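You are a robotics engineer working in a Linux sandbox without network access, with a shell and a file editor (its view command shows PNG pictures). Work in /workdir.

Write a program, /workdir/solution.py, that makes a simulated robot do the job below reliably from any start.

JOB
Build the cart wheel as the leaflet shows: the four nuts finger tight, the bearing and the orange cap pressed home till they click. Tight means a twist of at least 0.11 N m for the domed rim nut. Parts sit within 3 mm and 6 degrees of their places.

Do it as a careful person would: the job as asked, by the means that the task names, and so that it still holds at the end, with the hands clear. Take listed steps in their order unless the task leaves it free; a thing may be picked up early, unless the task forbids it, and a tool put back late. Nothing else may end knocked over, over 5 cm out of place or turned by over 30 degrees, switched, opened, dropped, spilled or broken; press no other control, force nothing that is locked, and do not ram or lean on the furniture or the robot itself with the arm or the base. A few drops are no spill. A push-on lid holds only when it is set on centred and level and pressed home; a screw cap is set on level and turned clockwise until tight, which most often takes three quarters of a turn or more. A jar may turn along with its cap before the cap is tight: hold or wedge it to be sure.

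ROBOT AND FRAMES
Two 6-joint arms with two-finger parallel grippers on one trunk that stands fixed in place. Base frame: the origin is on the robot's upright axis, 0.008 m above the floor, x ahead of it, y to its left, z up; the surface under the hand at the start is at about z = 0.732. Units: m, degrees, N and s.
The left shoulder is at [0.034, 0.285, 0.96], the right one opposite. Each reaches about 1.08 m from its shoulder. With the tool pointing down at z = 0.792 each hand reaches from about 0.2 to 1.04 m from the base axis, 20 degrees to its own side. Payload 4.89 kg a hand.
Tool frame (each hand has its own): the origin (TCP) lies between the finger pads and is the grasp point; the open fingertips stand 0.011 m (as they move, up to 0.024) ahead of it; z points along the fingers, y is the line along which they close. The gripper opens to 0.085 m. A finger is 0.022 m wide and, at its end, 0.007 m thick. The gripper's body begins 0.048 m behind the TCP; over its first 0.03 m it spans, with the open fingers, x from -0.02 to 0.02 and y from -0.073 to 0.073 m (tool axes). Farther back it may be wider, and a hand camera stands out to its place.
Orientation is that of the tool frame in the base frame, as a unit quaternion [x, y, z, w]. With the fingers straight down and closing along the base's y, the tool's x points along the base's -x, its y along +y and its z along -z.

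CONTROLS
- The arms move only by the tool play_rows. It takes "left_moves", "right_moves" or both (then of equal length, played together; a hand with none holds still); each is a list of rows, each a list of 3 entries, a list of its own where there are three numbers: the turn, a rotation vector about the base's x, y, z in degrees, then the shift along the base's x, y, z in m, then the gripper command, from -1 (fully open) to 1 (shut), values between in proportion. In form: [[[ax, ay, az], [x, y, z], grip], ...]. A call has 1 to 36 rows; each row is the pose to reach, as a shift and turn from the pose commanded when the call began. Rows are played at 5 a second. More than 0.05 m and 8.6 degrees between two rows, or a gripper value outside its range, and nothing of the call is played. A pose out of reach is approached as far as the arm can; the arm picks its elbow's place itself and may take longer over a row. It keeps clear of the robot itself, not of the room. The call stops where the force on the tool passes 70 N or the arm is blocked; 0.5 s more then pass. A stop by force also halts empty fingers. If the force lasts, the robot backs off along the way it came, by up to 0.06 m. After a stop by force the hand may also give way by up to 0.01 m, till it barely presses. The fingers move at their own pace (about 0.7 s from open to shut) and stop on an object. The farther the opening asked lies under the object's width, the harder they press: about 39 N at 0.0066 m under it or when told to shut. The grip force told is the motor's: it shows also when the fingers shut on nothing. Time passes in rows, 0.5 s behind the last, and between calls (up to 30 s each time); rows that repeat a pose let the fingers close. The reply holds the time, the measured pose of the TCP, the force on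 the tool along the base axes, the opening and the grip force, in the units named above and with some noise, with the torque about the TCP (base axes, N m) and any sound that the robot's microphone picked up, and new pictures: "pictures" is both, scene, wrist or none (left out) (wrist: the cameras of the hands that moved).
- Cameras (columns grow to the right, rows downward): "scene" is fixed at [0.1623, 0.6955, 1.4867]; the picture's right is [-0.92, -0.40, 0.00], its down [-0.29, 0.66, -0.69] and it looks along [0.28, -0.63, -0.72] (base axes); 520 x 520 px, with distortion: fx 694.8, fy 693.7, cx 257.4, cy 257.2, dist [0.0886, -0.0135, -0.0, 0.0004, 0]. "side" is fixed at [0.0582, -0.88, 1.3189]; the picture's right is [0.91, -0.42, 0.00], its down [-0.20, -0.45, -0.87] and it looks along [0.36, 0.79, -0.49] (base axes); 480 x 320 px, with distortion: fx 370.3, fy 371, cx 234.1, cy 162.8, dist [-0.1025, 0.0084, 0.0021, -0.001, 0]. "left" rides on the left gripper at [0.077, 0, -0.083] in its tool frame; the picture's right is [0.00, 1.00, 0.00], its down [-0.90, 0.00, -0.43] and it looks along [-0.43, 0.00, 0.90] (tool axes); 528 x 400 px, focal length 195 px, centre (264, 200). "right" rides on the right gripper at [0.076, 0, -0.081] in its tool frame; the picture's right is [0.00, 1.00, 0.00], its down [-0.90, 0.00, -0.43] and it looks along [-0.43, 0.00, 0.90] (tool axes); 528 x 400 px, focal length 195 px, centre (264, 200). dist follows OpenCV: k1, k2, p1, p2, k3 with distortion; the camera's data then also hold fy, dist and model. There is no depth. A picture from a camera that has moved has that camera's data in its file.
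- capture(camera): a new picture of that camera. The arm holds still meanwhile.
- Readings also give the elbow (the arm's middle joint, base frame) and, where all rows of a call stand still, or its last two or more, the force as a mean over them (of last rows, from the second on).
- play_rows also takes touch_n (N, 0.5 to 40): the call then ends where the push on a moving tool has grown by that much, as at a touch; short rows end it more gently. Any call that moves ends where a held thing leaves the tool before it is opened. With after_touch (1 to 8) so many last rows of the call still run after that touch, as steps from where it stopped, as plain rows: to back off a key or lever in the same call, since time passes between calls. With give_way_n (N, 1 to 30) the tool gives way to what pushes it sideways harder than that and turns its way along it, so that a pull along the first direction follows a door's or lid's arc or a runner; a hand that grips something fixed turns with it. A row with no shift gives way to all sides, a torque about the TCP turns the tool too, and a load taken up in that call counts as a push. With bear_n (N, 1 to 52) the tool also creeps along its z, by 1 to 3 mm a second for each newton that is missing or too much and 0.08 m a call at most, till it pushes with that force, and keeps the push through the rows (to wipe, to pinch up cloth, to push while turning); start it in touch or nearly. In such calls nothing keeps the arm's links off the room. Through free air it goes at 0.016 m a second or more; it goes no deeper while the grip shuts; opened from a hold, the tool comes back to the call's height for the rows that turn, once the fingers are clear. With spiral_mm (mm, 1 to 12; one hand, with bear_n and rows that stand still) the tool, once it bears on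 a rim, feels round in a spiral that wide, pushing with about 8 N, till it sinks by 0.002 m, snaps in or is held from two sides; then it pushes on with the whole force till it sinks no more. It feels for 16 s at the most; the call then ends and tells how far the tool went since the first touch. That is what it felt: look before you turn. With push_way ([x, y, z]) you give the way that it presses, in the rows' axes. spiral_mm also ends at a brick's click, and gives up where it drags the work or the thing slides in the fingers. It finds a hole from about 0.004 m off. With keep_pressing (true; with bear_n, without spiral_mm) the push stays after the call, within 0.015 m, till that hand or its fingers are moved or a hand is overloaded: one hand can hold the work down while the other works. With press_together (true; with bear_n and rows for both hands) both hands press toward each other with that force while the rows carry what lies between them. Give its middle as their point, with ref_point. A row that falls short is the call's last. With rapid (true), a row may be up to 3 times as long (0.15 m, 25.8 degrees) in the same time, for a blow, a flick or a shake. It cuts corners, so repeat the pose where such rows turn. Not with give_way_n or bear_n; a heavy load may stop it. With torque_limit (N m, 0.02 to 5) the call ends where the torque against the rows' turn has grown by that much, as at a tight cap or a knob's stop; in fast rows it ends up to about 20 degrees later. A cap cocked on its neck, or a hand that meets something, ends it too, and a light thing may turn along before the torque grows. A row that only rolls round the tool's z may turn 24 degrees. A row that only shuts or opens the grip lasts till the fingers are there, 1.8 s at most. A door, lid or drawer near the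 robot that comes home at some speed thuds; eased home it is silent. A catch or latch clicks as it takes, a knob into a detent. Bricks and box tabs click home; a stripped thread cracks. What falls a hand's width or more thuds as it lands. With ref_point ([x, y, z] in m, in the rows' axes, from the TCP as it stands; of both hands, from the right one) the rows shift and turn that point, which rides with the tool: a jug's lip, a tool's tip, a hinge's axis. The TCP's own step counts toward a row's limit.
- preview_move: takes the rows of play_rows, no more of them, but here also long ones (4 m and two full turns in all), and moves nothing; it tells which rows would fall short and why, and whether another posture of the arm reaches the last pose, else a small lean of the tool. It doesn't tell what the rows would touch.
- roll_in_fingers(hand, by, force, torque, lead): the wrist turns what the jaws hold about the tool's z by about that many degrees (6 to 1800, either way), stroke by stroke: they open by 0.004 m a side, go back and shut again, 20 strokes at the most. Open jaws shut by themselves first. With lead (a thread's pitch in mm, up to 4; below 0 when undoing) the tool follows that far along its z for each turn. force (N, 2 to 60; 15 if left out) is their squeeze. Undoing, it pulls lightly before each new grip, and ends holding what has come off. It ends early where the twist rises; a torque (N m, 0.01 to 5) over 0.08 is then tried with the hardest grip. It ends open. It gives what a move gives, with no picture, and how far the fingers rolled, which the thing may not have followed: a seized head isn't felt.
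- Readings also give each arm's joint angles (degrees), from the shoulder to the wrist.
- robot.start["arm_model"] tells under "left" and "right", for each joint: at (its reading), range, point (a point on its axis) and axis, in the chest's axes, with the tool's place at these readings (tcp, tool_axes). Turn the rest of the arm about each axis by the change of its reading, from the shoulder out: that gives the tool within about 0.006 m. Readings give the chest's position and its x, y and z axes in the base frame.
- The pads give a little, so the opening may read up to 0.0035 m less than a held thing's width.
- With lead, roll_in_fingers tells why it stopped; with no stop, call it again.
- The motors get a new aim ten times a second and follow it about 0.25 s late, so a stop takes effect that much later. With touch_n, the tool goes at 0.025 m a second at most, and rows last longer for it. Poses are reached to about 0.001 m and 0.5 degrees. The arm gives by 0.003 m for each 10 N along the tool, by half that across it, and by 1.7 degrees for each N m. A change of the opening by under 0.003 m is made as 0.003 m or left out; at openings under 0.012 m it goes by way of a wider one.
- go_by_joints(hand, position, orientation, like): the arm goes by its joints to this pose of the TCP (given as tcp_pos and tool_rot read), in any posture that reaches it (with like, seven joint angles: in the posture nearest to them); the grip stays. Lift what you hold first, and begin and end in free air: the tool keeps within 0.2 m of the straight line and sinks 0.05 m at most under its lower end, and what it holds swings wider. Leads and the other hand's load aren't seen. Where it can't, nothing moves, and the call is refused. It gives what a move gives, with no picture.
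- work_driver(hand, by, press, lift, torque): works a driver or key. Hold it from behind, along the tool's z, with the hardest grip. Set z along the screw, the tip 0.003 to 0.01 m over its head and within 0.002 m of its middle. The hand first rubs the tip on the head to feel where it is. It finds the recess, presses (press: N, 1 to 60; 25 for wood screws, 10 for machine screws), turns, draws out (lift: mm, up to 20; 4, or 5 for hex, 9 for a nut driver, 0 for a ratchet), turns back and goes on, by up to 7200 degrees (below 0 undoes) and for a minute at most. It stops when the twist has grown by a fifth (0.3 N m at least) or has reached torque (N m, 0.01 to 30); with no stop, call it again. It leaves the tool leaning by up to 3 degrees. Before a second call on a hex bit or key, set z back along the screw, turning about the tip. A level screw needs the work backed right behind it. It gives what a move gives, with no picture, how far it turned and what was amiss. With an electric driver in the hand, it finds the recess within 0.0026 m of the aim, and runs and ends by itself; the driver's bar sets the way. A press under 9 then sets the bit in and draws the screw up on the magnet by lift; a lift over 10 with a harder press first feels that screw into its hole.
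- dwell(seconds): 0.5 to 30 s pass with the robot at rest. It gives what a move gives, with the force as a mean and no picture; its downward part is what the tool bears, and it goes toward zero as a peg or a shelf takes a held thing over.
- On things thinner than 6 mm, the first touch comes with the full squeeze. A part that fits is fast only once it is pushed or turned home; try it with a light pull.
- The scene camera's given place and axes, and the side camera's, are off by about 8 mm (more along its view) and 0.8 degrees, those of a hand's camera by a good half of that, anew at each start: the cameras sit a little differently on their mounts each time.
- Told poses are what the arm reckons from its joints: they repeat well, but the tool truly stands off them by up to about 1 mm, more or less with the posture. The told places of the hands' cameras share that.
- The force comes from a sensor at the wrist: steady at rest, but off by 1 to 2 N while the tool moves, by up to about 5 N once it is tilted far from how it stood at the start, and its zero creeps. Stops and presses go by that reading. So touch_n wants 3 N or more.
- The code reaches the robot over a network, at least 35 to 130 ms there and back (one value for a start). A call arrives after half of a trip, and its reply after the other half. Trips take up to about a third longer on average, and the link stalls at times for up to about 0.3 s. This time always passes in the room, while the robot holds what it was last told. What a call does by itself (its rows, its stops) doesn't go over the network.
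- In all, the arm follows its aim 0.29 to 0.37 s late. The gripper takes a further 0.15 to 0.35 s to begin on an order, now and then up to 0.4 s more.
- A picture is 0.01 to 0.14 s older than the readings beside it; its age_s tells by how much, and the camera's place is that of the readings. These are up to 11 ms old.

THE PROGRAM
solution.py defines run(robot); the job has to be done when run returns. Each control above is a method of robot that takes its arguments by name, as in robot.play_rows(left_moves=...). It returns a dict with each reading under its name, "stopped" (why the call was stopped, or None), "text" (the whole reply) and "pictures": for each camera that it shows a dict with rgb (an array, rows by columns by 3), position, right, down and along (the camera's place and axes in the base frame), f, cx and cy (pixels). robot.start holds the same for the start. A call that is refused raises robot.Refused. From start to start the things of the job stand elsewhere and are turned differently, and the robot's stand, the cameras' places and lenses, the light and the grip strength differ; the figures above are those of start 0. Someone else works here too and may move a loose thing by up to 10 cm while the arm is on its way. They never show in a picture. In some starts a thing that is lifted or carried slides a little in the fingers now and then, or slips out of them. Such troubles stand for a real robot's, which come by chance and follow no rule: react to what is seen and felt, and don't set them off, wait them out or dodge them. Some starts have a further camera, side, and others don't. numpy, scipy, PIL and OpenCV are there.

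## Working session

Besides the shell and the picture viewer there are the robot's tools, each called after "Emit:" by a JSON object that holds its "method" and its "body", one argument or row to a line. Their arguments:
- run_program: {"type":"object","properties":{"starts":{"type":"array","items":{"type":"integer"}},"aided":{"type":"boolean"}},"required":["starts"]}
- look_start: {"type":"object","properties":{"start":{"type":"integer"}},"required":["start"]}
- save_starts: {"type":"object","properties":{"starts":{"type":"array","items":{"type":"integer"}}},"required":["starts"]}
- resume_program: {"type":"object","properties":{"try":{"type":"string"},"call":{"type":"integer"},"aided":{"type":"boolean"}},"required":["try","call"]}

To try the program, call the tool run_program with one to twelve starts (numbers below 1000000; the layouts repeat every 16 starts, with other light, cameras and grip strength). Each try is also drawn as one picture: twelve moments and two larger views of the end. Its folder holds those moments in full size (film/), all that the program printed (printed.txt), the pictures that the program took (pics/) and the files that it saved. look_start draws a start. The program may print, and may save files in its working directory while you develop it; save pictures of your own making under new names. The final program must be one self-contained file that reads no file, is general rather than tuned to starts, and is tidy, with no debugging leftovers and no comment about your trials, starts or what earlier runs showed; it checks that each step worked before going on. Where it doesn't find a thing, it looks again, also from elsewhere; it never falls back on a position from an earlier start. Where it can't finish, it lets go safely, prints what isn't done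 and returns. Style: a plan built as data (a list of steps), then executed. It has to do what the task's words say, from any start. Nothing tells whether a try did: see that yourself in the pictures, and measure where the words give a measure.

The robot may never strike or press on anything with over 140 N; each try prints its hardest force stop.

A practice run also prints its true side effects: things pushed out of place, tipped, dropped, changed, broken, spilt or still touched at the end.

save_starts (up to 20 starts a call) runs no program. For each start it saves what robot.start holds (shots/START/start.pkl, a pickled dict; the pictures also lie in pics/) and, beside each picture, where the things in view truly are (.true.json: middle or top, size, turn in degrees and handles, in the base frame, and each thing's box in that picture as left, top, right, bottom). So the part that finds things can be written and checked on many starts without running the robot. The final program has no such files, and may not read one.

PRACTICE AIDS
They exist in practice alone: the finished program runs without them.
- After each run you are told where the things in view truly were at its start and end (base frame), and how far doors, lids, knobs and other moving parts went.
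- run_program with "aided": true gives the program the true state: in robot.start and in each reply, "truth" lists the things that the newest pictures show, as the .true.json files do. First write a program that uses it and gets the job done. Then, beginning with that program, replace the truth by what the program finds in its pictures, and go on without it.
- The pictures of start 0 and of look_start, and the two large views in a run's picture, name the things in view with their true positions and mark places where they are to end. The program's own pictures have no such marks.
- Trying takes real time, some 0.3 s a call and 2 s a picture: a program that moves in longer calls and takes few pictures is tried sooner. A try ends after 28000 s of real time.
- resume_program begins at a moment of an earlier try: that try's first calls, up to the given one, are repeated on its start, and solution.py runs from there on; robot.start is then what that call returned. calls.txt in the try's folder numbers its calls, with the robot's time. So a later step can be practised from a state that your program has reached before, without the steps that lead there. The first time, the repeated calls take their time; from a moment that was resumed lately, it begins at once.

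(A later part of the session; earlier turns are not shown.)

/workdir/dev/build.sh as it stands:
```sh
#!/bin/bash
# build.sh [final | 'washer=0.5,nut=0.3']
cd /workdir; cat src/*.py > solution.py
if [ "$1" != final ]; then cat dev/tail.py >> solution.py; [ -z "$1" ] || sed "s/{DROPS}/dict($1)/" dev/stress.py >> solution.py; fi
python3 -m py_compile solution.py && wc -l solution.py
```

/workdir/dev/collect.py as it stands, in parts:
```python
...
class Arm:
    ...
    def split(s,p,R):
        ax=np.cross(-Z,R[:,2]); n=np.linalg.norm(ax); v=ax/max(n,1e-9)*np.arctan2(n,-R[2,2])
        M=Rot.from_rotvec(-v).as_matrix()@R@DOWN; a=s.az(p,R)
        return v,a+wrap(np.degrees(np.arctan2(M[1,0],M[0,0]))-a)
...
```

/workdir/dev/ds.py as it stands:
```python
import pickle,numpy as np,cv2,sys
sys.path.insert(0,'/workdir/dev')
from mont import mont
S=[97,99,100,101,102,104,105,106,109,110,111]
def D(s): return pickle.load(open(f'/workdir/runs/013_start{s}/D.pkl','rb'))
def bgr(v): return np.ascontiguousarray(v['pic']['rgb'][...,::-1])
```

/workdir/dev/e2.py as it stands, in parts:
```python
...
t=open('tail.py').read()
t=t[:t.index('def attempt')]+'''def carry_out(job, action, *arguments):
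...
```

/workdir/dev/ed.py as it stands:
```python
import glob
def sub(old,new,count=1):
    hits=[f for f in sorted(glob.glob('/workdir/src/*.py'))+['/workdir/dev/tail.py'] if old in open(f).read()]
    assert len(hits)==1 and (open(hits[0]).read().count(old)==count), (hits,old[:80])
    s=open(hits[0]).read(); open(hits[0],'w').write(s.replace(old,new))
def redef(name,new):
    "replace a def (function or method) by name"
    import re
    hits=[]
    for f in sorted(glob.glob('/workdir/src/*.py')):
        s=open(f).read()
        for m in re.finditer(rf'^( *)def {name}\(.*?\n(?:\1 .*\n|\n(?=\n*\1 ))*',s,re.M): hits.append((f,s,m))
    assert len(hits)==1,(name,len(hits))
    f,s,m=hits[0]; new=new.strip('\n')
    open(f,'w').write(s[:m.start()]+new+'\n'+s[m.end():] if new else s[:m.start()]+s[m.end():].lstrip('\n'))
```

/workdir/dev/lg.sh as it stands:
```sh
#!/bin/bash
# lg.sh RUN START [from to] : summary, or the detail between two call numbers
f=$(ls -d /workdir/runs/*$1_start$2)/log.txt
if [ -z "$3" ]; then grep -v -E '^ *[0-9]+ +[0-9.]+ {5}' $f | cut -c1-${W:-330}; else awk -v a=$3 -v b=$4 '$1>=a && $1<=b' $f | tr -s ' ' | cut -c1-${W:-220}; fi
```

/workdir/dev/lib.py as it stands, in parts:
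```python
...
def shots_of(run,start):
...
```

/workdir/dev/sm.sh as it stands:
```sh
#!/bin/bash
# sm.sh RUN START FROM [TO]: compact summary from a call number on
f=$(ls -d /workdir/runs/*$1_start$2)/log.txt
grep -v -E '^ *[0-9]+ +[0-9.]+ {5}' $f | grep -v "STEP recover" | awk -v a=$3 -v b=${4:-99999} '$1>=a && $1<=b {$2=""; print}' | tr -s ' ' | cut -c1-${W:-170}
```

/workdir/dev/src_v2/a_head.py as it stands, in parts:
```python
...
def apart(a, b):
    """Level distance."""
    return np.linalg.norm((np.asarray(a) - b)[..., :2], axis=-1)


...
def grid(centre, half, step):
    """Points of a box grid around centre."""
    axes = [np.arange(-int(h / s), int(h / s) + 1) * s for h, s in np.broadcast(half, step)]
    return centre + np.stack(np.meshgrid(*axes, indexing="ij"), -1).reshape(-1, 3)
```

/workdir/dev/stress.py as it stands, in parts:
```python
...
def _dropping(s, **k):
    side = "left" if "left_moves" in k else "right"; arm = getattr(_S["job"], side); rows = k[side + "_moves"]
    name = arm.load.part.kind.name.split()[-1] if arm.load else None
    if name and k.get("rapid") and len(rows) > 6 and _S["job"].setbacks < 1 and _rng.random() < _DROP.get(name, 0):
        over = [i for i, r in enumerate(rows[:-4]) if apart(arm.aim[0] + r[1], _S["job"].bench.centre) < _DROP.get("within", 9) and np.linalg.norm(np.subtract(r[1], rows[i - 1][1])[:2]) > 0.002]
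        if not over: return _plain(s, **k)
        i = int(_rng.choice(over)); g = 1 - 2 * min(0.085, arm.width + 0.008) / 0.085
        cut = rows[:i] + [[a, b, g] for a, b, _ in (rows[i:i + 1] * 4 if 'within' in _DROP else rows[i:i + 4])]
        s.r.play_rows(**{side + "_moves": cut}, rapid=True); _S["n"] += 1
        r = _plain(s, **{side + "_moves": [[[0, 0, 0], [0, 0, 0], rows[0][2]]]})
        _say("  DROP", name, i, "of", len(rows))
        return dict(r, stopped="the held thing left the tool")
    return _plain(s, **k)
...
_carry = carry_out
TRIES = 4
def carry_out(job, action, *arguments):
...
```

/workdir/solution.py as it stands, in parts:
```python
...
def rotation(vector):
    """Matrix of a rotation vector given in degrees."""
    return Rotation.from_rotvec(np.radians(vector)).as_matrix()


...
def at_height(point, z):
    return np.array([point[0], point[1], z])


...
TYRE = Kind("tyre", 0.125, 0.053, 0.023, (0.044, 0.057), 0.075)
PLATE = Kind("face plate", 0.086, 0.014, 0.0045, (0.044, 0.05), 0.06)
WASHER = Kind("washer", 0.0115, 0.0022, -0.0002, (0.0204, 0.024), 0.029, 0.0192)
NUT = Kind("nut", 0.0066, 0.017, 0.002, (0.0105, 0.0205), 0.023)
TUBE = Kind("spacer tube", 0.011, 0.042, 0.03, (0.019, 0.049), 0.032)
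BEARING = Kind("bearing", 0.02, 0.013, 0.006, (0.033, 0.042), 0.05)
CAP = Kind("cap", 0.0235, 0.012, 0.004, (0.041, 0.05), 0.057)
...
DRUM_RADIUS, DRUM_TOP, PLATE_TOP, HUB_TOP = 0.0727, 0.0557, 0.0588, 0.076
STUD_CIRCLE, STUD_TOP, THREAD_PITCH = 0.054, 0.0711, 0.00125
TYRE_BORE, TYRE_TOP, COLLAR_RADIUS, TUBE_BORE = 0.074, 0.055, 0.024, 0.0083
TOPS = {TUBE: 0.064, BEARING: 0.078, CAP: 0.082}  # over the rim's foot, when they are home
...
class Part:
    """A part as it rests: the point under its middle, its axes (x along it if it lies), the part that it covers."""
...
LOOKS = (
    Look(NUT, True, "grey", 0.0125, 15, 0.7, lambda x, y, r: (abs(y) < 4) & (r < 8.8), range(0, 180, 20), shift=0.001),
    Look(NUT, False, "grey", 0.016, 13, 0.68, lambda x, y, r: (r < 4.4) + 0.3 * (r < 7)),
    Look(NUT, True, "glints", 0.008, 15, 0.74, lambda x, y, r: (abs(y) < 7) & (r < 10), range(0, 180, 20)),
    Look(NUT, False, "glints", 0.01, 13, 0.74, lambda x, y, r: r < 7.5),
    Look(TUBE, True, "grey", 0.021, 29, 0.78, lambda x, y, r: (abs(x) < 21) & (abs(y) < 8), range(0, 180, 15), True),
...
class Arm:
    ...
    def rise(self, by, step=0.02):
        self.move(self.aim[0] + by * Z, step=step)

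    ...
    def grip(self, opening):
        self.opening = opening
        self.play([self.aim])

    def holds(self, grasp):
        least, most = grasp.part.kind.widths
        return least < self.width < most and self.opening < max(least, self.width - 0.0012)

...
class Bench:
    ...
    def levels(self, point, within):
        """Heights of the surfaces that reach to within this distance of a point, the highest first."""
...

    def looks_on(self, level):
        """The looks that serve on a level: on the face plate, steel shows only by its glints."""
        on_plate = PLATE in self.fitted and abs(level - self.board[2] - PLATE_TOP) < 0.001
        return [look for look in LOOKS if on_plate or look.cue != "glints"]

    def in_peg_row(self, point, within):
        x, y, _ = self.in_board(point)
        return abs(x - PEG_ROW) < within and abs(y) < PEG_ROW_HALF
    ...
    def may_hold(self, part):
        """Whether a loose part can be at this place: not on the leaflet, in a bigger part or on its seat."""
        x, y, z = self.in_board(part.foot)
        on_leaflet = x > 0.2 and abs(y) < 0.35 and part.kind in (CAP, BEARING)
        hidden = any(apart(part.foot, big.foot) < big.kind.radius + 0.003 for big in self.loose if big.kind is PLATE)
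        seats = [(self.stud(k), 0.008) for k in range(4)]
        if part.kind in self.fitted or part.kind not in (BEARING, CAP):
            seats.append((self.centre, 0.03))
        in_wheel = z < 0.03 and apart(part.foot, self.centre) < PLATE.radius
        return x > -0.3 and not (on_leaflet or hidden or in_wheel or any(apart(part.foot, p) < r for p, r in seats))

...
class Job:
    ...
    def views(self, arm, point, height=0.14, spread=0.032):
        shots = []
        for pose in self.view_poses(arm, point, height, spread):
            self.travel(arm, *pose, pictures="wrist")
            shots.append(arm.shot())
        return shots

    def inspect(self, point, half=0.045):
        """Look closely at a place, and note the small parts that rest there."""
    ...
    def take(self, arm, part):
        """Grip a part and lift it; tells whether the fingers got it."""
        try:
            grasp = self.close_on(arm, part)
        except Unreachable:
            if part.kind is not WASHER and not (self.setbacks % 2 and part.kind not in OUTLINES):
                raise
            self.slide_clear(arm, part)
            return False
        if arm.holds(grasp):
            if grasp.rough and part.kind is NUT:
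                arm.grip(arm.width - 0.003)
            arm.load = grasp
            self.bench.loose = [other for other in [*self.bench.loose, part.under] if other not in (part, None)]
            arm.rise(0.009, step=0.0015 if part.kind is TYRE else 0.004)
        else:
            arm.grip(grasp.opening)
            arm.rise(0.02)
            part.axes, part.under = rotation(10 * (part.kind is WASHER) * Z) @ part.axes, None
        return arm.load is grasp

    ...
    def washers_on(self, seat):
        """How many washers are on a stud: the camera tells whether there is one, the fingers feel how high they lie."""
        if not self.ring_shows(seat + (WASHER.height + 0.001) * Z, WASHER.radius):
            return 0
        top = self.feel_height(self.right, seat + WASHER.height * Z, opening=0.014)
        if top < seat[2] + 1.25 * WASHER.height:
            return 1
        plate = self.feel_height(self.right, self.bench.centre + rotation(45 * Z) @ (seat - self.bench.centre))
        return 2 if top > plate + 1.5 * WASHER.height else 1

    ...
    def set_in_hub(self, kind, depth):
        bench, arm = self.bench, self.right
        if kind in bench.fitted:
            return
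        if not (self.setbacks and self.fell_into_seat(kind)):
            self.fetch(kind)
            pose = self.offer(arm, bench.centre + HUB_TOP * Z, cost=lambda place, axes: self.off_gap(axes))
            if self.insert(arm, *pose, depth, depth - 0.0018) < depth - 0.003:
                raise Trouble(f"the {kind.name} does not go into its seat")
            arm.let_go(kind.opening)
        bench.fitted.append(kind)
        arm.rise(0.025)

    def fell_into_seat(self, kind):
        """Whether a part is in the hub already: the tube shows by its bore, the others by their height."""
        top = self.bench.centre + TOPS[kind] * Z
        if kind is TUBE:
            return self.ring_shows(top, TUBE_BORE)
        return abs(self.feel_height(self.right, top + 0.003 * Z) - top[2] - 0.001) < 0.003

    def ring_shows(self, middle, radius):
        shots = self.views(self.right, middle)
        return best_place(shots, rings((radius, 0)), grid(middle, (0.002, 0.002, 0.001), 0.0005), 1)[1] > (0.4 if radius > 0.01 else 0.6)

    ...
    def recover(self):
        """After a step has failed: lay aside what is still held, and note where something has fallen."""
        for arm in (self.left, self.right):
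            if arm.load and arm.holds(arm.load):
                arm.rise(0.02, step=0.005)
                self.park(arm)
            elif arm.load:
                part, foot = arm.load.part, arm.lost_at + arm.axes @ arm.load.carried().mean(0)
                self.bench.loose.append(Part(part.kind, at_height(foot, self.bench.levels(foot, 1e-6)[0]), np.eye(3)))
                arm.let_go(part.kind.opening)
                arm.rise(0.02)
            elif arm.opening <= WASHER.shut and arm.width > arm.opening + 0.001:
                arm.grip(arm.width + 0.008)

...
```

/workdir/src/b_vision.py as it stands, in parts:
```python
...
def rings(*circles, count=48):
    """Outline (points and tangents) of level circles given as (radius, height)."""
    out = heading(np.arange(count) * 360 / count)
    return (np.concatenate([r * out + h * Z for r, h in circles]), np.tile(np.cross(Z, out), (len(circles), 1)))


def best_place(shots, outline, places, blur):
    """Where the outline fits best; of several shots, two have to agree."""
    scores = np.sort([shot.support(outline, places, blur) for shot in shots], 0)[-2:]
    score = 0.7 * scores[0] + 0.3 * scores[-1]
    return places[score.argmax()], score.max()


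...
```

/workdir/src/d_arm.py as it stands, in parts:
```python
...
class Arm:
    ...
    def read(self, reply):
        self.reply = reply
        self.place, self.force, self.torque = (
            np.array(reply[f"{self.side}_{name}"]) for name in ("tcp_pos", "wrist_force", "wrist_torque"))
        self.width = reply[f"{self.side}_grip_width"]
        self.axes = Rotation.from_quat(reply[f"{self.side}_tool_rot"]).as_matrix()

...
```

Emit:
{"method": "run_program", "body": {
  "starts": [144,145,146,147,148],
  "aided": true
}}

```text
start 144: the program ran to its end; ended at 1585 s after 876 calls; force stops 0; side effects: none; picture: runs/040_start144/film.png
truly, at the start (base frame, m): flat-free tyre middle [0.442, 0.24, 0.779], turned 180.0 degrees; rim face plate middle [0.493, -0.259, 0.759], turned -68.0 degrees; bearing spacer tube middle [0.558, -0.4, 0.773], turned -3.0 degrees; rim washer middle [0.292, 0.085, 0.762], turned -88.0 degrees; rim washer middle [0.294, 0.023, 0.762], turned -88.0 degrees; rim washer middle [0.296, -0.039, 0.762], turned -88.0 degrees; rim washer middle [0.298, -0.101, 0.762], turned -88.0 degrees; wheel bearing middle [0.565, -0.452, 0.753], turned -81.0 degrees; hub dust cap middle [0.384, -0.435, 0.758], turned 38.0 degrees; domed rim nut middle [0.253, -0.152, 0.747], turned -94.0 degrees; domed rim nut middle [0.301, -0.39, 0.759], turned 109.0 degrees; domed rim nut middle [0.327, -0.178, 0.759], turned 1.0 degrees; domed rim nut middle [0.34, -0.358, 0.759], turned -19.0 degrees; wheel rim middle [0.423, -0.016, 0.79], turned -88.0 degrees; cart wheel leaflet middle [0.771, -0.018, 0.873], turned -94.0 degrees; cart wheel kit board middle [0.423, -0.016, 0.756], turned -88.0 degrees
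truly, at the end (base frame, m): flat-free tyre middle [0.423, -0.015, 0.781], turned 103.0 degrees; rim face plate middle [0.423, -0.015, 0.815], turned -88.0 degrees; bearing spacer tube middle [0.424, -0.015, 0.795], turned 4.0 degrees; rim washer middle [0.384, 0.022, 0.812], turned -58.0 degrees; rim washer middle [0.46, 0.025, 0.812], turned -172.0 degrees; rim washer middle [0.387, -0.055, 0.812], turned -80.0 degrees; rim washer middle [0.464, -0.052, 0.812], turned -148.0 degrees; hub dust cap middle [0.423, -0.015, 0.829], turned 34.0 degrees; domed rim nut middle [0.46, 0.025, 0.822], turned 3.0 degrees; domed rim nut middle [0.387, -0.055, 0.822], turned -123.0 degrees; domed rim nut middle [0.384, 0.021, 0.822], turned 5.0 degrees; domed rim nut middle [0.463, -0.052, 0.822], turned 57.0 degrees
The wheel is built.
375:nut slipped out of fingers; 558:nut slipped out of fingers; 598:nut does not find its stud; 702:spacer tube slipped out of fingers; 764:bearing slipped out of fingers; 836:cap slipped out of fingers;

start 145: the program ran to its end; ended at 2134 s after 1410 calls; force stops 0; side effects: none; picture: runs/040_start145/film.png
truly, at the start (base frame, m): flat-free tyre middle [0.527, 0.362, 0.778], turned 14.0 degrees; rim face plate middle [0.603, -0.207, 0.759], turned -64.0 degrees; bearing spacer tube middle [0.434, -0.446, 0.75], turned 8.0 degrees; rim washer middle [0.38, 0.122, 0.762], turned -84.0 degrees; rim washer middle [0.386, 0.061, 0.762], turned -84.0 degrees; rim washer middle [0.392, -0.001, 0.762], turned -84.0 degrees; rim washer middle [0.398, -0.063, 0.762], turned -84.0 degrees; wheel bearing middle [0.665, -0.395, 0.753], turned 7.0 degrees; hub dust cap middle [0.512, -0.458, 0.746], turned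 66.0 degrees; domed rim nut middle [0.377, -0.324, 0.746], turned 100.0 degrees; domed rim nut middle [0.401, -0.218, 0.758], turned 78.0 degrees; domed rim nut middle [0.453, -0.098, 0.758], turned -13.0 degrees; domed rim nut middle [0.41, -0.373, 0.758], turned 138.0 degrees; cart wheel leaflet middle [0.825, 0.156, 0.872], turned -83.0 degrees; wheel rim middle [0.518, 0.03, 0.79], turned -84.0 degrees; cart wheel kit board middle [0.518, 0.03, 0.756], turned -84.0 degrees
truly, at the end (base frame, m): flat-free tyre middle [0.518, 0.031, 0.781], turned -77.0 degrees; rim face plate middle [0.519, 0.03, 0.815], turned -84.0 degrees; bearing spacer tube middle [0.518, 0.031, 0.795], turned 77.0 degrees; rim washer middle [0.485, -0.012, 0.812], turned -24.0 degrees; rim washer middle [0.477, 0.065, 0.812], turned -72.0 degrees; rim washer middle [0.553, 0.073, 0.812], turned 89.0 degrees; rim washer middle [0.561, -0.003, 0.812], turned -145.0 degrees; wheel bearing middle [0.519, 0.031, 0.823], turned 44.0 degrees; hub dust cap middle [0.519, 0.031, 0.829], turned 64.0 degrees; domed rim nut middle [0.561, -0.003, 0.821], turned 174.0 degrees; domed rim nut middle [0.485, -0.011, 0.821], turned 14.0 degrees; domed rim nut middle [0.552, 0.073, 0.821], turned 6.0 degrees; domed rim nut middle [0.477, 0.064, 0.821], turned 66.0 degrees
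The wheel is built.
192:washer slipped out of fingers; 446:nut slipped out of fingers; 568:nut slipped out of fingers; 782:no nut is to be seen; 933:no nut is to be seen; 1066:no nut is to be seen; 1166:spacer tube slipped out of fingers; 1244:bearing slipped out of fingers; 1364:cap slipped out of fingers; 1385:cap slipped out of fingers;

start 146: the program ran to its end; ended at 1684 s after 957 calls; force stops 0; side effects: none; picture: runs/040_start146/film.png
truly, at the start (base frame, m): flat-free tyre middle [0.452, 0.233, 0.775], turned 84.0 degrees; rim face plate middle [0.604, -0.318, 0.755], turned -69.0 degrees; bearing spacer tube middle [0.578, -0.518, 0.757], turned -68.0 degrees; rim washer middle [0.406, 0.028, 0.758], turned -89.0 degrees; rim washer middle [0.407, -0.034, 0.758], turned -89.0 degrees; rim washer middle [0.409, -0.096, 0.758], turned -89.0 degrees; rim washer middle [0.41, -0.158, 0.758], turned -89.0 degrees; wheel bearing middle [0.673, -0.562, 0.743], turned 57.0 degrees; hub dust cap middle [0.432, -0.404, 0.754], turned 1.0 degrees; domed rim nut middle [0.411, -0.216, 0.755], turned 147.0 degrees; domed rim nut middle [0.44, -0.485, 0.755], turned -9.0 degrees; domed rim nut middle [0.414, -0.261, 0.755], turned -142.0 degrees; domed rim nut middle [0.39, -0.474, 0.755], turned 96.0 degrees; wheel rim middle [0.536, -0.074, 0.786], turned -89.0 degrees; cart wheel kit board middle [0.536, -0.074, 0.752], turned -89.0 degrees; cart wheel leaflet middle [0.867, 0.062, 0.869], turned -100.0 degrees
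truly, at the end (base frame, m): flat-free tyre middle [0.536, -0.074, 0.777], turned 10.0 degrees; rim face plate middle [0.537, -0.074, 0.811], turned -88.0 degrees; bearing spacer tube middle [0.537, -0.074, 0.791], turned -147.0 degrees; rim washer middle [0.5, -0.113, 0.808], turned 44.0 degrees; rim washer middle [0.498, -0.037, 0.808], turned -81.0 degrees; rim washer middle [0.574, -0.035, 0.808], turned -81.0 degrees; rim washer middle [0.577, -0.111, 0.808], turned -149.0 degrees; wheel bearing middle [0.537, -0.074, 0.82], turned -34.0 degrees; hub dust cap middle [0.537, -0.074, 0.825], turned 12.0 degrees; domed rim nut middle [0.574, -0.035, 0.818], turned 139.0 degrees; domed rim nut middle [0.576, -0.111, 0.818], turned -16.0 degrees; domed rim nut middle [0.5, -0.113, 0.818], turned -11.0 degrees; domed rim nut middle [0.497, -0.037, 0.818], turned -5.0 degrees
The wheel is built.
244:washer slipped out of fingers; 416:nut slipped out of fingers; 560:nut slipped out of fingers; 649:nut slipped out of fingers; 667:nut does not find its stud; 755:spacer tube slipped out of fingers; 803:bearing slipped out of fingers; 885:cap slipped out of fingers;

start 147: the program ran to its end; ended at 1900 s after 1553 calls; force stops 0; side effects: none; picture: runs/040_start147/film.png
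truly, at the start (base frame, m): flat-free tyre middle [0.718, 0.361, 0.783], turned -125.0 degrees; rim face plate middle [0.843, -0.206, 0.764], turned -64.0 degrees; bearing spacer tube middle [0.896, -0.357, 0.778], turned 171.0 degrees; rim washer middle [0.619, 0.123, 0.767], turned -84.0 degrees; rim washer middle [0.625, 0.062, 0.767], turned -84.0 degrees; rim washer middle [0.632, 0.0, 0.767], turned -84.0 degrees; rim washer middle [0.638, -0.062, 0.767], turned -84.0 degrees; wheel bearing middle [0.926, -0.442, 0.751], turned -141.0 degrees; hub dust cap middle [0.719, -0.486, 0.751], turned 11.0 degrees; domed rim nut middle [0.589, -0.112, 0.751], turned -145.0 degrees; domed rim nut middle [0.859, -0.438, 0.751], turned -41.0 degrees; domed rim nut middle [0.699, -0.089, 0.763], turned -173.0 degrees; domed rim nut middle [0.674, -0.368, 0.763], turned -83.0 degrees; wheel rim middle [0.757, 0.031, 0.795], turned -84.0 degrees; cart wheel kit board middle [0.757, 0.031, 0.761], turned -84.0 degrees
truly, at the end (base frame, m): flat-free tyre middle [0.756, 0.031, 0.786], turned 145.0 degrees; rim face plate middle [0.757, 0.031, 0.82], turned -83.0 degrees; bearing spacer tube middle [0.757, 0.031, 0.8], turned 115.0 degrees; rim washer middle [0.715, 0.065, 0.817], turned -69.0 degrees; rim washer middle [0.791, 0.073, 0.817], turned -48.0 degrees; rim washer middle [0.799, -0.003, 0.817], turned -149.0 degrees; rim washer middle [0.723, -0.011, 0.817], turned -69.0 degrees; wheel bearing middle [0.757, 0.032, 0.828], turned -91.0 degrees; hub dust cap middle [0.753, 0.001, 0.832], turned 25.0 degrees; domed rim nut middle [0.791, 0.074, 0.826], turned 133.0 degrees; domed rim nut middle [0.715, 0.065, 0.826], turned -7.0 degrees; domed rim nut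 middle [0.973, 0.014, 0.752], turned 47.0 degrees; domed rim nut middle [0.723, -0.011, 0.826], turned 112.0 degrees
The wheel is built.
268:washer slipped out of fingers; 323:washer slipped out of fingers; 405:nut slipped out of fingers; 524:nut slipped out of fingers; 633:nut slipped out of fingers; 899:no nut is to be seen; 1064:no nut is to be seen; 1240:no nut is to be seen; 1405:no nut is to be seen; 1421:spacer tube slipped out of fingers; 1464:bearing slipped out of fingers; 1540:cap slipped out of fingers;

start 148: the program ran to its end; ended at 1603 s after 980 calls; force stops 0; side effects: none; picture: runs/040_start148/film.png
truly, at the start (base frame, m): flat-free tyre middle [0.553, 0.12, 0.773], turned 71.0 degrees; rim face plate middle [0.5, -0.388, 0.754], turned -77.0 degrees; bearing spacer tube middle [0.519, -0.607, 0.745], turned -4.0 degrees; rim washer middle [0.354, -0.018, 0.757], turned -97.0 degrees; rim washer middle [0.346, -0.079, 0.757], turned -97.0 degrees; rim washer middle [0.339, -0.141, 0.757], turned -97.0 degrees; rim washer middle [0.331, -0.202, 0.757], turned -97.0 degrees; wheel bearing middle [0.394, -0.568, 0.748], turned 93.0 degrees; hub dust cap middle [0.266, -0.49, 0.753], turned -130.0 degrees; domed rim nut middle [0.308, -0.261, 0.753], turned 87.0 degrees; domed rim nut middle [0.506, -0.536, 0.753], turned 126.0 degrees; domed rim nut middle [0.358, -0.247, 0.753], turned 100.0 degrees; domed rim nut middle [0.346, -0.415, 0.753], turned -137.0 degrees; wheel rim middle [0.468, -0.137, 0.785], turned -97.0 degrees; cart wheel kit board middle [0.468, -0.137, 0.751], turned -97.0 degrees; cart wheel leaflet middle [0.792, -0.233, 0.867], turned -101.0 degrees
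truly, at the end (base frame, m): flat-free tyre middle [0.468, -0.137, 0.776], turned -19.0 degrees; rim face plate middle [0.468, -0.137, 0.81], turned -97.0 degrees; bearing spacer tube middle [0.467, -0.138, 0.79], turned -11.0 degrees; rim washer middle [0.501, -0.179, 0.807], turned -31.0 degrees; rim washer middle [0.435, -0.095, 0.807], turned -106.0 degrees; rim washer middle [0.51, -0.104, 0.807], turned -104.0 degrees; rim washer middle [0.331, -0.202, 0.757], turned -97.0 degrees; wheel bearing middle [0.468, -0.138, 0.818], turned 100.0 degrees; hub dust cap middle [0.468, -0.138, 0.824], turned -116.0 degrees; domed rim nut middle [0.51, -0.104, 0.816], turned -129.0 degrees; domed rim nut middle [0.501, -0.18, 0.816], turned -167.0 degrees; domed rim nut middle [0.425, -0.171, 0.814], turned -158.0 degrees; domed rim nut middle [0.434, -0.095, 0.816], turned -4.0 degrees
The wheel is built.
235:washer slipped out of fingers; 258:washer slipped out of fingers; 277:washer slipped out of fingers; 309:washer slipped out of fingers; 334:washer slipped out of fingers; 424:nut slipped out of fingers; 729:nut slipped out of fingers; 830:spacer tube slipped out of fingers; 892:bearing slipped out of fingers; 926:right hand fell short of its aim;
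```

```bash
cd /workdir; W=150 dev/sm.sh 040 148 228 372 | grep -v -E "survey$|choose"; echo; W=150 dev/lg.sh 040 147 1540 1553 | grep -v STEP; echo; W=150 dev/sm.sh 040 144 762 836 | grep -v -E "survey$|choose|inspect$"
```

```text
232 take True 21.2
235 DROP washer 6 of 14
235 TROUBLE fit_washer the washer slipped out of the fingers
235 STEP fit_washer 2
241 survey <washer [-98. 57. 55.] 0.00>
245 inspect
247 survey <washer [-69. 10. 63.] 0.81> <nut [ 31. -33. 59.] 0.70>
251 inspect <washer [-68. 8. 59.] lean=0 s=0.91 err=[-0.3 -0.2 -0.5] dyaw=58 tilt=0>
258 TROUBLE fit_washer the washer slipped out of the fingers
258 STEP fit_washer 2
264 survey <washer [-68. 8. 59.] 0.00>
268 inspect <washer [-67. 6. 59.] lean=0 s=0.96 err=[-0.2 -0.3 -0.5] dyaw=54 tilt=0>
275 take True 20.5
277 TROUBLE fit_washer the washer slipped out of the fingers
277 STEP fit_washer 2
283 survey <washer [-128. 105. 0.] 0.00>
287 inspect
289 survey <washer [-72. -1. 63.] 0.69>
293 inspect <washer [-71. -4. 60.] lean=24 s=0.86 err=[0.2 0.4 0.9] dyaw=56 tilt=0>
299 take False 29.2
299 survey <washer [-71. -4. 60.] 0.86>
303 inspect <washer [-71. -4. 59.] lean=0 s=0.86 err=[ 0.4 -0. -0.5] dyaw=55 tilt=0>
309 TROUBLE fit_washer the washer slipped out of the fingers
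309 FAILED fit_washer
309 STEP fit_washer 3
311 survey <washer [-71. -4. 59.] 0.00>
315 inspect <washer [-70. -6. 59.] lean=20 s=0.83 err=[-0.3 0.3 -0.3] dyaw=48 tilt=0>
321 take False 28.8
321 survey <washer [-70. -6. 59.] 0.83>
325 inspect <washer [-69. -5. 59.] lean=0 s=0.90 err=[ 0.1 -0.5 -0.5] dyaw=46 tilt=0>
331 take True 21.2
334 DROP washer 0 of 12
334 TROUBLE fit_washer the washer slipped out of the fingers
334 STEP fit_washer 3
340 survey <washer [-69. -4. 59.] 0.00>
344 inspect <washer [-68. -4. 60.] lean=20 s=0.90 err=[0.1 0.3 0.5] dyaw=46 tilt=0>
350 take False 28.8
350 survey <washer [-68. -4. 60.] 0.90>
354 inspect <washer [-68. -2. 59.] lean=0 s=0.93 err=[-0.6 -0.1 -0.5] dyaw=43 tilt=0>
360 take True 21.2
365 survey <washer [-128. 105. 9.] 0.00>
369 inspect <washer [-128. 105. 9.] lean=0 s=0.91 err=[-0.3 -0.4 -0.3] dyaw=44 tilt=0>

1540 1874.7 play<glide r 1 [ -7.2 -31.6 122. ] F [ 0. -0. -1.] Tz=-0.01 w=0.0/28 held[-0.1 4.4 27.6] tilt=31 
1540 1874.7 DROP cap 14 of 21
1540 1874.7 TROUBLE fit_cap the cap slipped out of the fingers
1541 1876.3 play<grip r 1 [ -7.2 -31.6 122. ] F [ 0. -0. -0.] Tz=-0.01 w=56.8/0 
1542 1877.3 play<move r 2 [ -7.2 -31.9 141. ] F [-0. -0. -0.] Tz=-0.01 w=56.8/0 
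1543 1879.3 play<glide r 4 [ -0.3 -0.4 123.9] F [0. 0. 0.] Tz=-0.01 w=0.0/29 
1544 1881.8 play<lower r 11 [ -0.6 -0.1 108. ] F [ 0. -1. 1.] Tz=0.0 w=0.0/29 the force on the tool changed by as much 
1544 1881.8 feel_height 83.8
1545 1882.8 play<move r 2 [ -0.8 -0.3 132.9] F [ 0. -0. -1.] Tz=-0.02 w=0.0/30 
1546 1884.2 play<glide r 4 [ -0.8 -0. 124.6] F [ 0. 0. -0.] Tz=0.0 w=0.0/30 
1547 1886.7 play<lower r 11 [ -0.6 -0.3 107.7] F [ 0. -0. 0.] Tz=0.01 w=0.0/30 the force on the tool changed by as much 
1547 1886.7 feel_height 83.5
1548 1888.9 play<press_home r 8 [ -0.5 0.2 107.3] F [-3. 0. 20.] Tz=-0.05 w=0.0/29 
1549 1891.1 play<press_home r 8 [ 0.5 5.3 105.9] F [-3. 11. 35.] Tz=-0.09 w=0.0/30 
1550 1893.3 play<press_home r 8 [ 0.6 5.4 105.6] F [-6. 10. 51.] Tz=-0.12 w=0.0/30 
1551 1895.2 play<move r 6 [ -0.7 -0.3 120.4] F [-0. -0. -0.] Tz=-0.01 w=0.0/30 
1552 1896.0 play<move r 1 [ -0.8 -0.4 149.4] F [ 0. -0. -0.] Tz=-0.01 w=0.0/30 
1553 1899.8 play<glide r 16 [-308.1 -492.1 317.2] F [ 0. 0. -0.] Tz=-0.02 w=0.0/29 
1553 1899.8 END cpu=160

764 DROP bearing 10 of 16
764 TROUBLE fit_bearing the bearing slipped out of the fingers
764 STEP fit_bearing
768 feel_height 87.5
768 survey <bearing [ 16. -64. 59.] 0.00>
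790 survey <nut lying [-34. 46. 59.] 0.68> <nut lying [-101. 47. 55.] 0.67>
794 inspect <bearing [-1. -6. 74.] lean=33 s=0.94 err=[ 0.1 -3.5 13.5] dyaw=111 tilt=32>
799 take True 38.9
804 survey <bearing [ 90. -180. 0.] 0.00>
808 inspect <bearing [ 92. -180. 0.] lean=0 s=0.96 err=[1.8 0.2 0.5] dyaw=110 tilt=0>
813 take True 39.3
817 insert 6.4 of 6.0
821 feel_height 78.9
824 STEP fit_cap
828 inspect <cap [ -53. -418. 0.] lean=0 s=0.96 err=[ 0.2 -0.4 0.5] dyaw=-38 tilt=0>
833 take True 46.9
836 DROP cap 10 of 18
836 TROUBLE fit_cap the cap slipped out of the fingers
836 STEP fit_cap
```

```bash
cd /workdir && W=190 dev/sm.sh 040 145 565 625 | grep -v -E "survey$"; W=190 dev/sm.sh 040 145 1066 1125 | grep -v -E "survey$|inspect$"; W=170 dev/lg.sh 040 148 921 926; cat > dev/ring.py <<'EOF'
exec(open('/workdir/dev/lib.py').read())
for st in (144,145,146,147,148):
    G=shots_of('040',st); ns=sorted(G); done=set()
    for n in ns:
        if n+1 in G and n+2 in G and n>600:
            x=G(n); c=x.b[0]
            if apart(x.eye,c)>0.06: continue
            T={t['name'].split()[-1]:np.array(t['centre']) for k in range(3) for t in G[n+k][3]}
            if any(k in T and apart(T[k],c)<0.04 for k in('bearing','cap')): continue
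            has='tube' in T and apart(T['tube'],c)<0.003
            if (st,has) in done: continue
            done.add((st,has)); sh=[G(n+k) for k in range(3)]
            print(st,n,has,np.array([100*best_place(sh,rings((r,0)),grid(c+0.064*Z,(0.001,0.001,0),0.0005),0.7)[1] for r in (0.006,0.007,0.0075,0.008,0.0085,0.009,0.01,0.011,0.012)]).round())
EOF
python3 dev/ring.py
```

```text
565 take True 12.9
568 DROP nut 13 of 21
568 TROUBLE fit_nut the nut slipped out of the fingers
568 STEP fit_nut 1
572 feel_height 71.8
572 survey <nut [-53. -60. 59.] 0.00>
576 inspect <washer [-58. -17. 60.] lean=30 s=0.83 err=[-21.9 19.2 1.1] dyaw=23 tilt=0>
578 survey <washer [-58. -17. 60.] 0.83> <nut [-112. 56. 55.] 0.80>
582 inspect
588 inspect <nut lying [-146. -391. 0.] lean=0 s=0.93 err=[-0.8 -0.5 -0.2] dyaw=-91 tilt=90>
589 choose_grasp rough=False lean=6 roll=-123 open=24
594 take True 15.0
599 survey <nut [ -90. -390. 0.] 0.00>
603 inspect <nut [ -90. -394. 0.] lean=0 s=0.86 err=[-0.6 0.5 -0.2] dyaw=-69 tilt=0>
604 choose_grasp rough=False lean=0 roll=-39 open=23
609 take True 13.3
613 insert 4.9 of 7.0
1066 TROUBLE fit_nut no nut is to be seen
1066 STEP fit_nut 3
1068 feel_height 71.7
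1070 survey <nut [-113. 56. 55.] 0.79> <nut lying [-58. -19. 59.] 0.70>
1074 inspect <nut lying [-58. -18. 59.] lean=0 s=0.74 err=[-0.4 -0.1 2.6] dyaw=91 tilt=90>
1075 choose_grasp rough=False lean=6 roll=-95 open=24
1080 take True 15.0
1085 survey <nut [-120. -150. 0.] 0.00>
1089 inspect <nut [-118. -153. 0.] lean=0 s=0.82 err=[-0.5 -0.5 -0.2] dyaw=-180 tilt=0>
1090 choose_grasp rough=False lean=0 roll=-40 open=23
1095 take True 12.9
1099 insert 3.1 of 7.0
 921 1533.5 play<move r 4 [ -0.5 -0.6 123.6] F [-1. 1. -1.] Tz=-0.01 w=0.0/31 
 921 1533.5 STEP fit_cap
 921 1533.5 survey 
 922 1533.5 preview right hand would fall short: row 10 (row 10: the arm would meet the robot's body; short by 0.006 m and 0.0 degrees; another postur
 923 1533.5 preview right hand would fall short: row 11, 12 (row 11: the arm would meet the robot's body; short by 0.034 m and 0.0 degrees; no clear p
 925 1536.6 play<glide r 11 [ -76.6 -353.7 78. ] F [-1. 1. 0.] Tz=-0.01 w=0.0/31 PIC
 926 1537.7 play<glide r 5 [-122.5 -376.7 76. ] F [-1. 0. -1.] Tz=-0.01 w=0.0/31 right hand out of reach, approached as f PIC
 926 1537.7 TROUBLE fit_cap the right hand fell short of its aim
 926 1537.7 STEP fit_cap
144 688 False [20. 23. 25. 26. 28. 31. 53. 70. 72.]
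145 1137 False [12. 11. 11. 12. 16. 23. 50. 68. 69.]
146 655 False [15. 12. 13. 20. 27. 36. 52. 85. 74.]
146 841 True [42. 71. 90. 94. 92. 80. 84. 93. 88.]
147 639 False [20. 31. 37. 43. 50. 56. 59. 56. 56.]
148 801 False [-2.  3.  8. 17. 27. 33. 45. 72. 74.]
148 904 True [42. 71. 87. 93. 89. 79. 77. 82. 73.]
```

```bash
cd /workdir/dev && python3 - <<'EOF'
from ed import *
sub('''"glints", 0.008, 15, 0.74,''','''"glints", 0.008, 15, 0.68,''')
sub('''"glints", 0.01, 13, 0.74,''','''"glints", 0.01, 13, 0.72,''')
redef('fell_into_seat','''
    def fell_into_seat(self, kind):
        """Whether a part is in the hub already; of the tube, only the bore shows there."""
        centre = self.bench.centre
        if kind is TUBE:
            return self.ring_score(centre + TOPS[TUBE] * Z, TUBE_BORE, 0.001) > 0.68
        return any(part.kind is kind and apart(part.foot, centre) < 0.003 for part in self.inspect(centre))
''')
redef('ring_shows','''
    def ring_score(self, middle, radius, play):
        """How plainly a level circle shows about here."""
        places = grid(middle, (play, play, play / 2), 0.0005)
        return best_place(self.views(self.right, middle), rings((radius, 0)), places, 1)[1]
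''')
sub('''        if not self.ring_shows(seat + (WASHER.height + 0.001) * Z, WASHER.radius):''','''        if self.ring_score(seat + (WASHER.height + 0.001) * Z, WASHER.radius, 0.002) < 0.4:''')
sub('''0.074, 0.055, 0.024, 0.0083''','''0.074, 0.055, 0.024, 0.008''')
sub('''        bench.fitted.append(kind)
        arm.rise(0.025)
''','''        bench.loose = [part for part in bench.loose if part.kind is not kind]
        bench.fitted.append(kind)
        arm.rise(0.025)
''')
redef('looks_on','''
    def looks_on(self, level):
        """The looks of the parts that may be loose on a level; on the face plate, steel shows by its glints."""
        on_plate = PLATE in self.fitted and abs(level - self.board[2] - PLATE_TOP) < 0.001
        return [look for look in LOOKS if (on_plate or look.cue != "glints")
                and not all(look.kind in self.fitted + kinds for kinds in self.on_studs)]
''')
sub('''        if part.kind in self.fitted or part.kind not in (BEARING, CAP):''','''        if part.kind not in (BEARING, CAP):''')
sub('''        if arm.holds(grasp):
            if grasp.rough and part.kind is NUT:
                arm.grip(arm.width - 0.003)
            arm.load = grasp
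            self.bench.loose = [other for other in [*self.bench.loose, part.under] if other not in (part, None)]
            arm.rise(0.009, step=0.0015 if part.kind is TYRE else 0.004)
        else:
''','''        if arm.holds(grasp):
            if grasp.rough and part.kind is NUT:
                arm.grip(arm.width - 0.003)
            arm.rise(0.009, step=0.0015 if part.kind is TYRE else 0.004)
        if arm.holds(grasp):
            arm.load = grasp
            self.bench.loose = [other for other in [*self.bench.loose, part.under] if other not in (part, None)]
        else:
''')
sub('''                self.bench.loose.append(Part(part.kind, at_height(foot, self.bench.levels(foot, 1e-6)[0]), np.eye(3)))
''','''                axes = rotation(self.chance.uniform(0, 360) * Z)
                self.bench.loose.append(Part(part.kind, at_height(foot, self.bench.levels(foot, 1e-6)[0]), axes))
''')
EOF
cd ..; sed -i 's/^TRIES = 4$/TRIES = 6/' dev/stress.py; dev/build.sh nut=0.4,tube=1,bearing=1,cap=1,washer=0.25,plate=1,tyre=1,within=0.055; sed -i 's/i = int(_rng.choice(over));/i = int(_rng.choice(over + over[-1:] * len(over)));/' solution.py; grep -c "over\[-1:\]" solution.py
```

```text
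1662 solution.py
1
```

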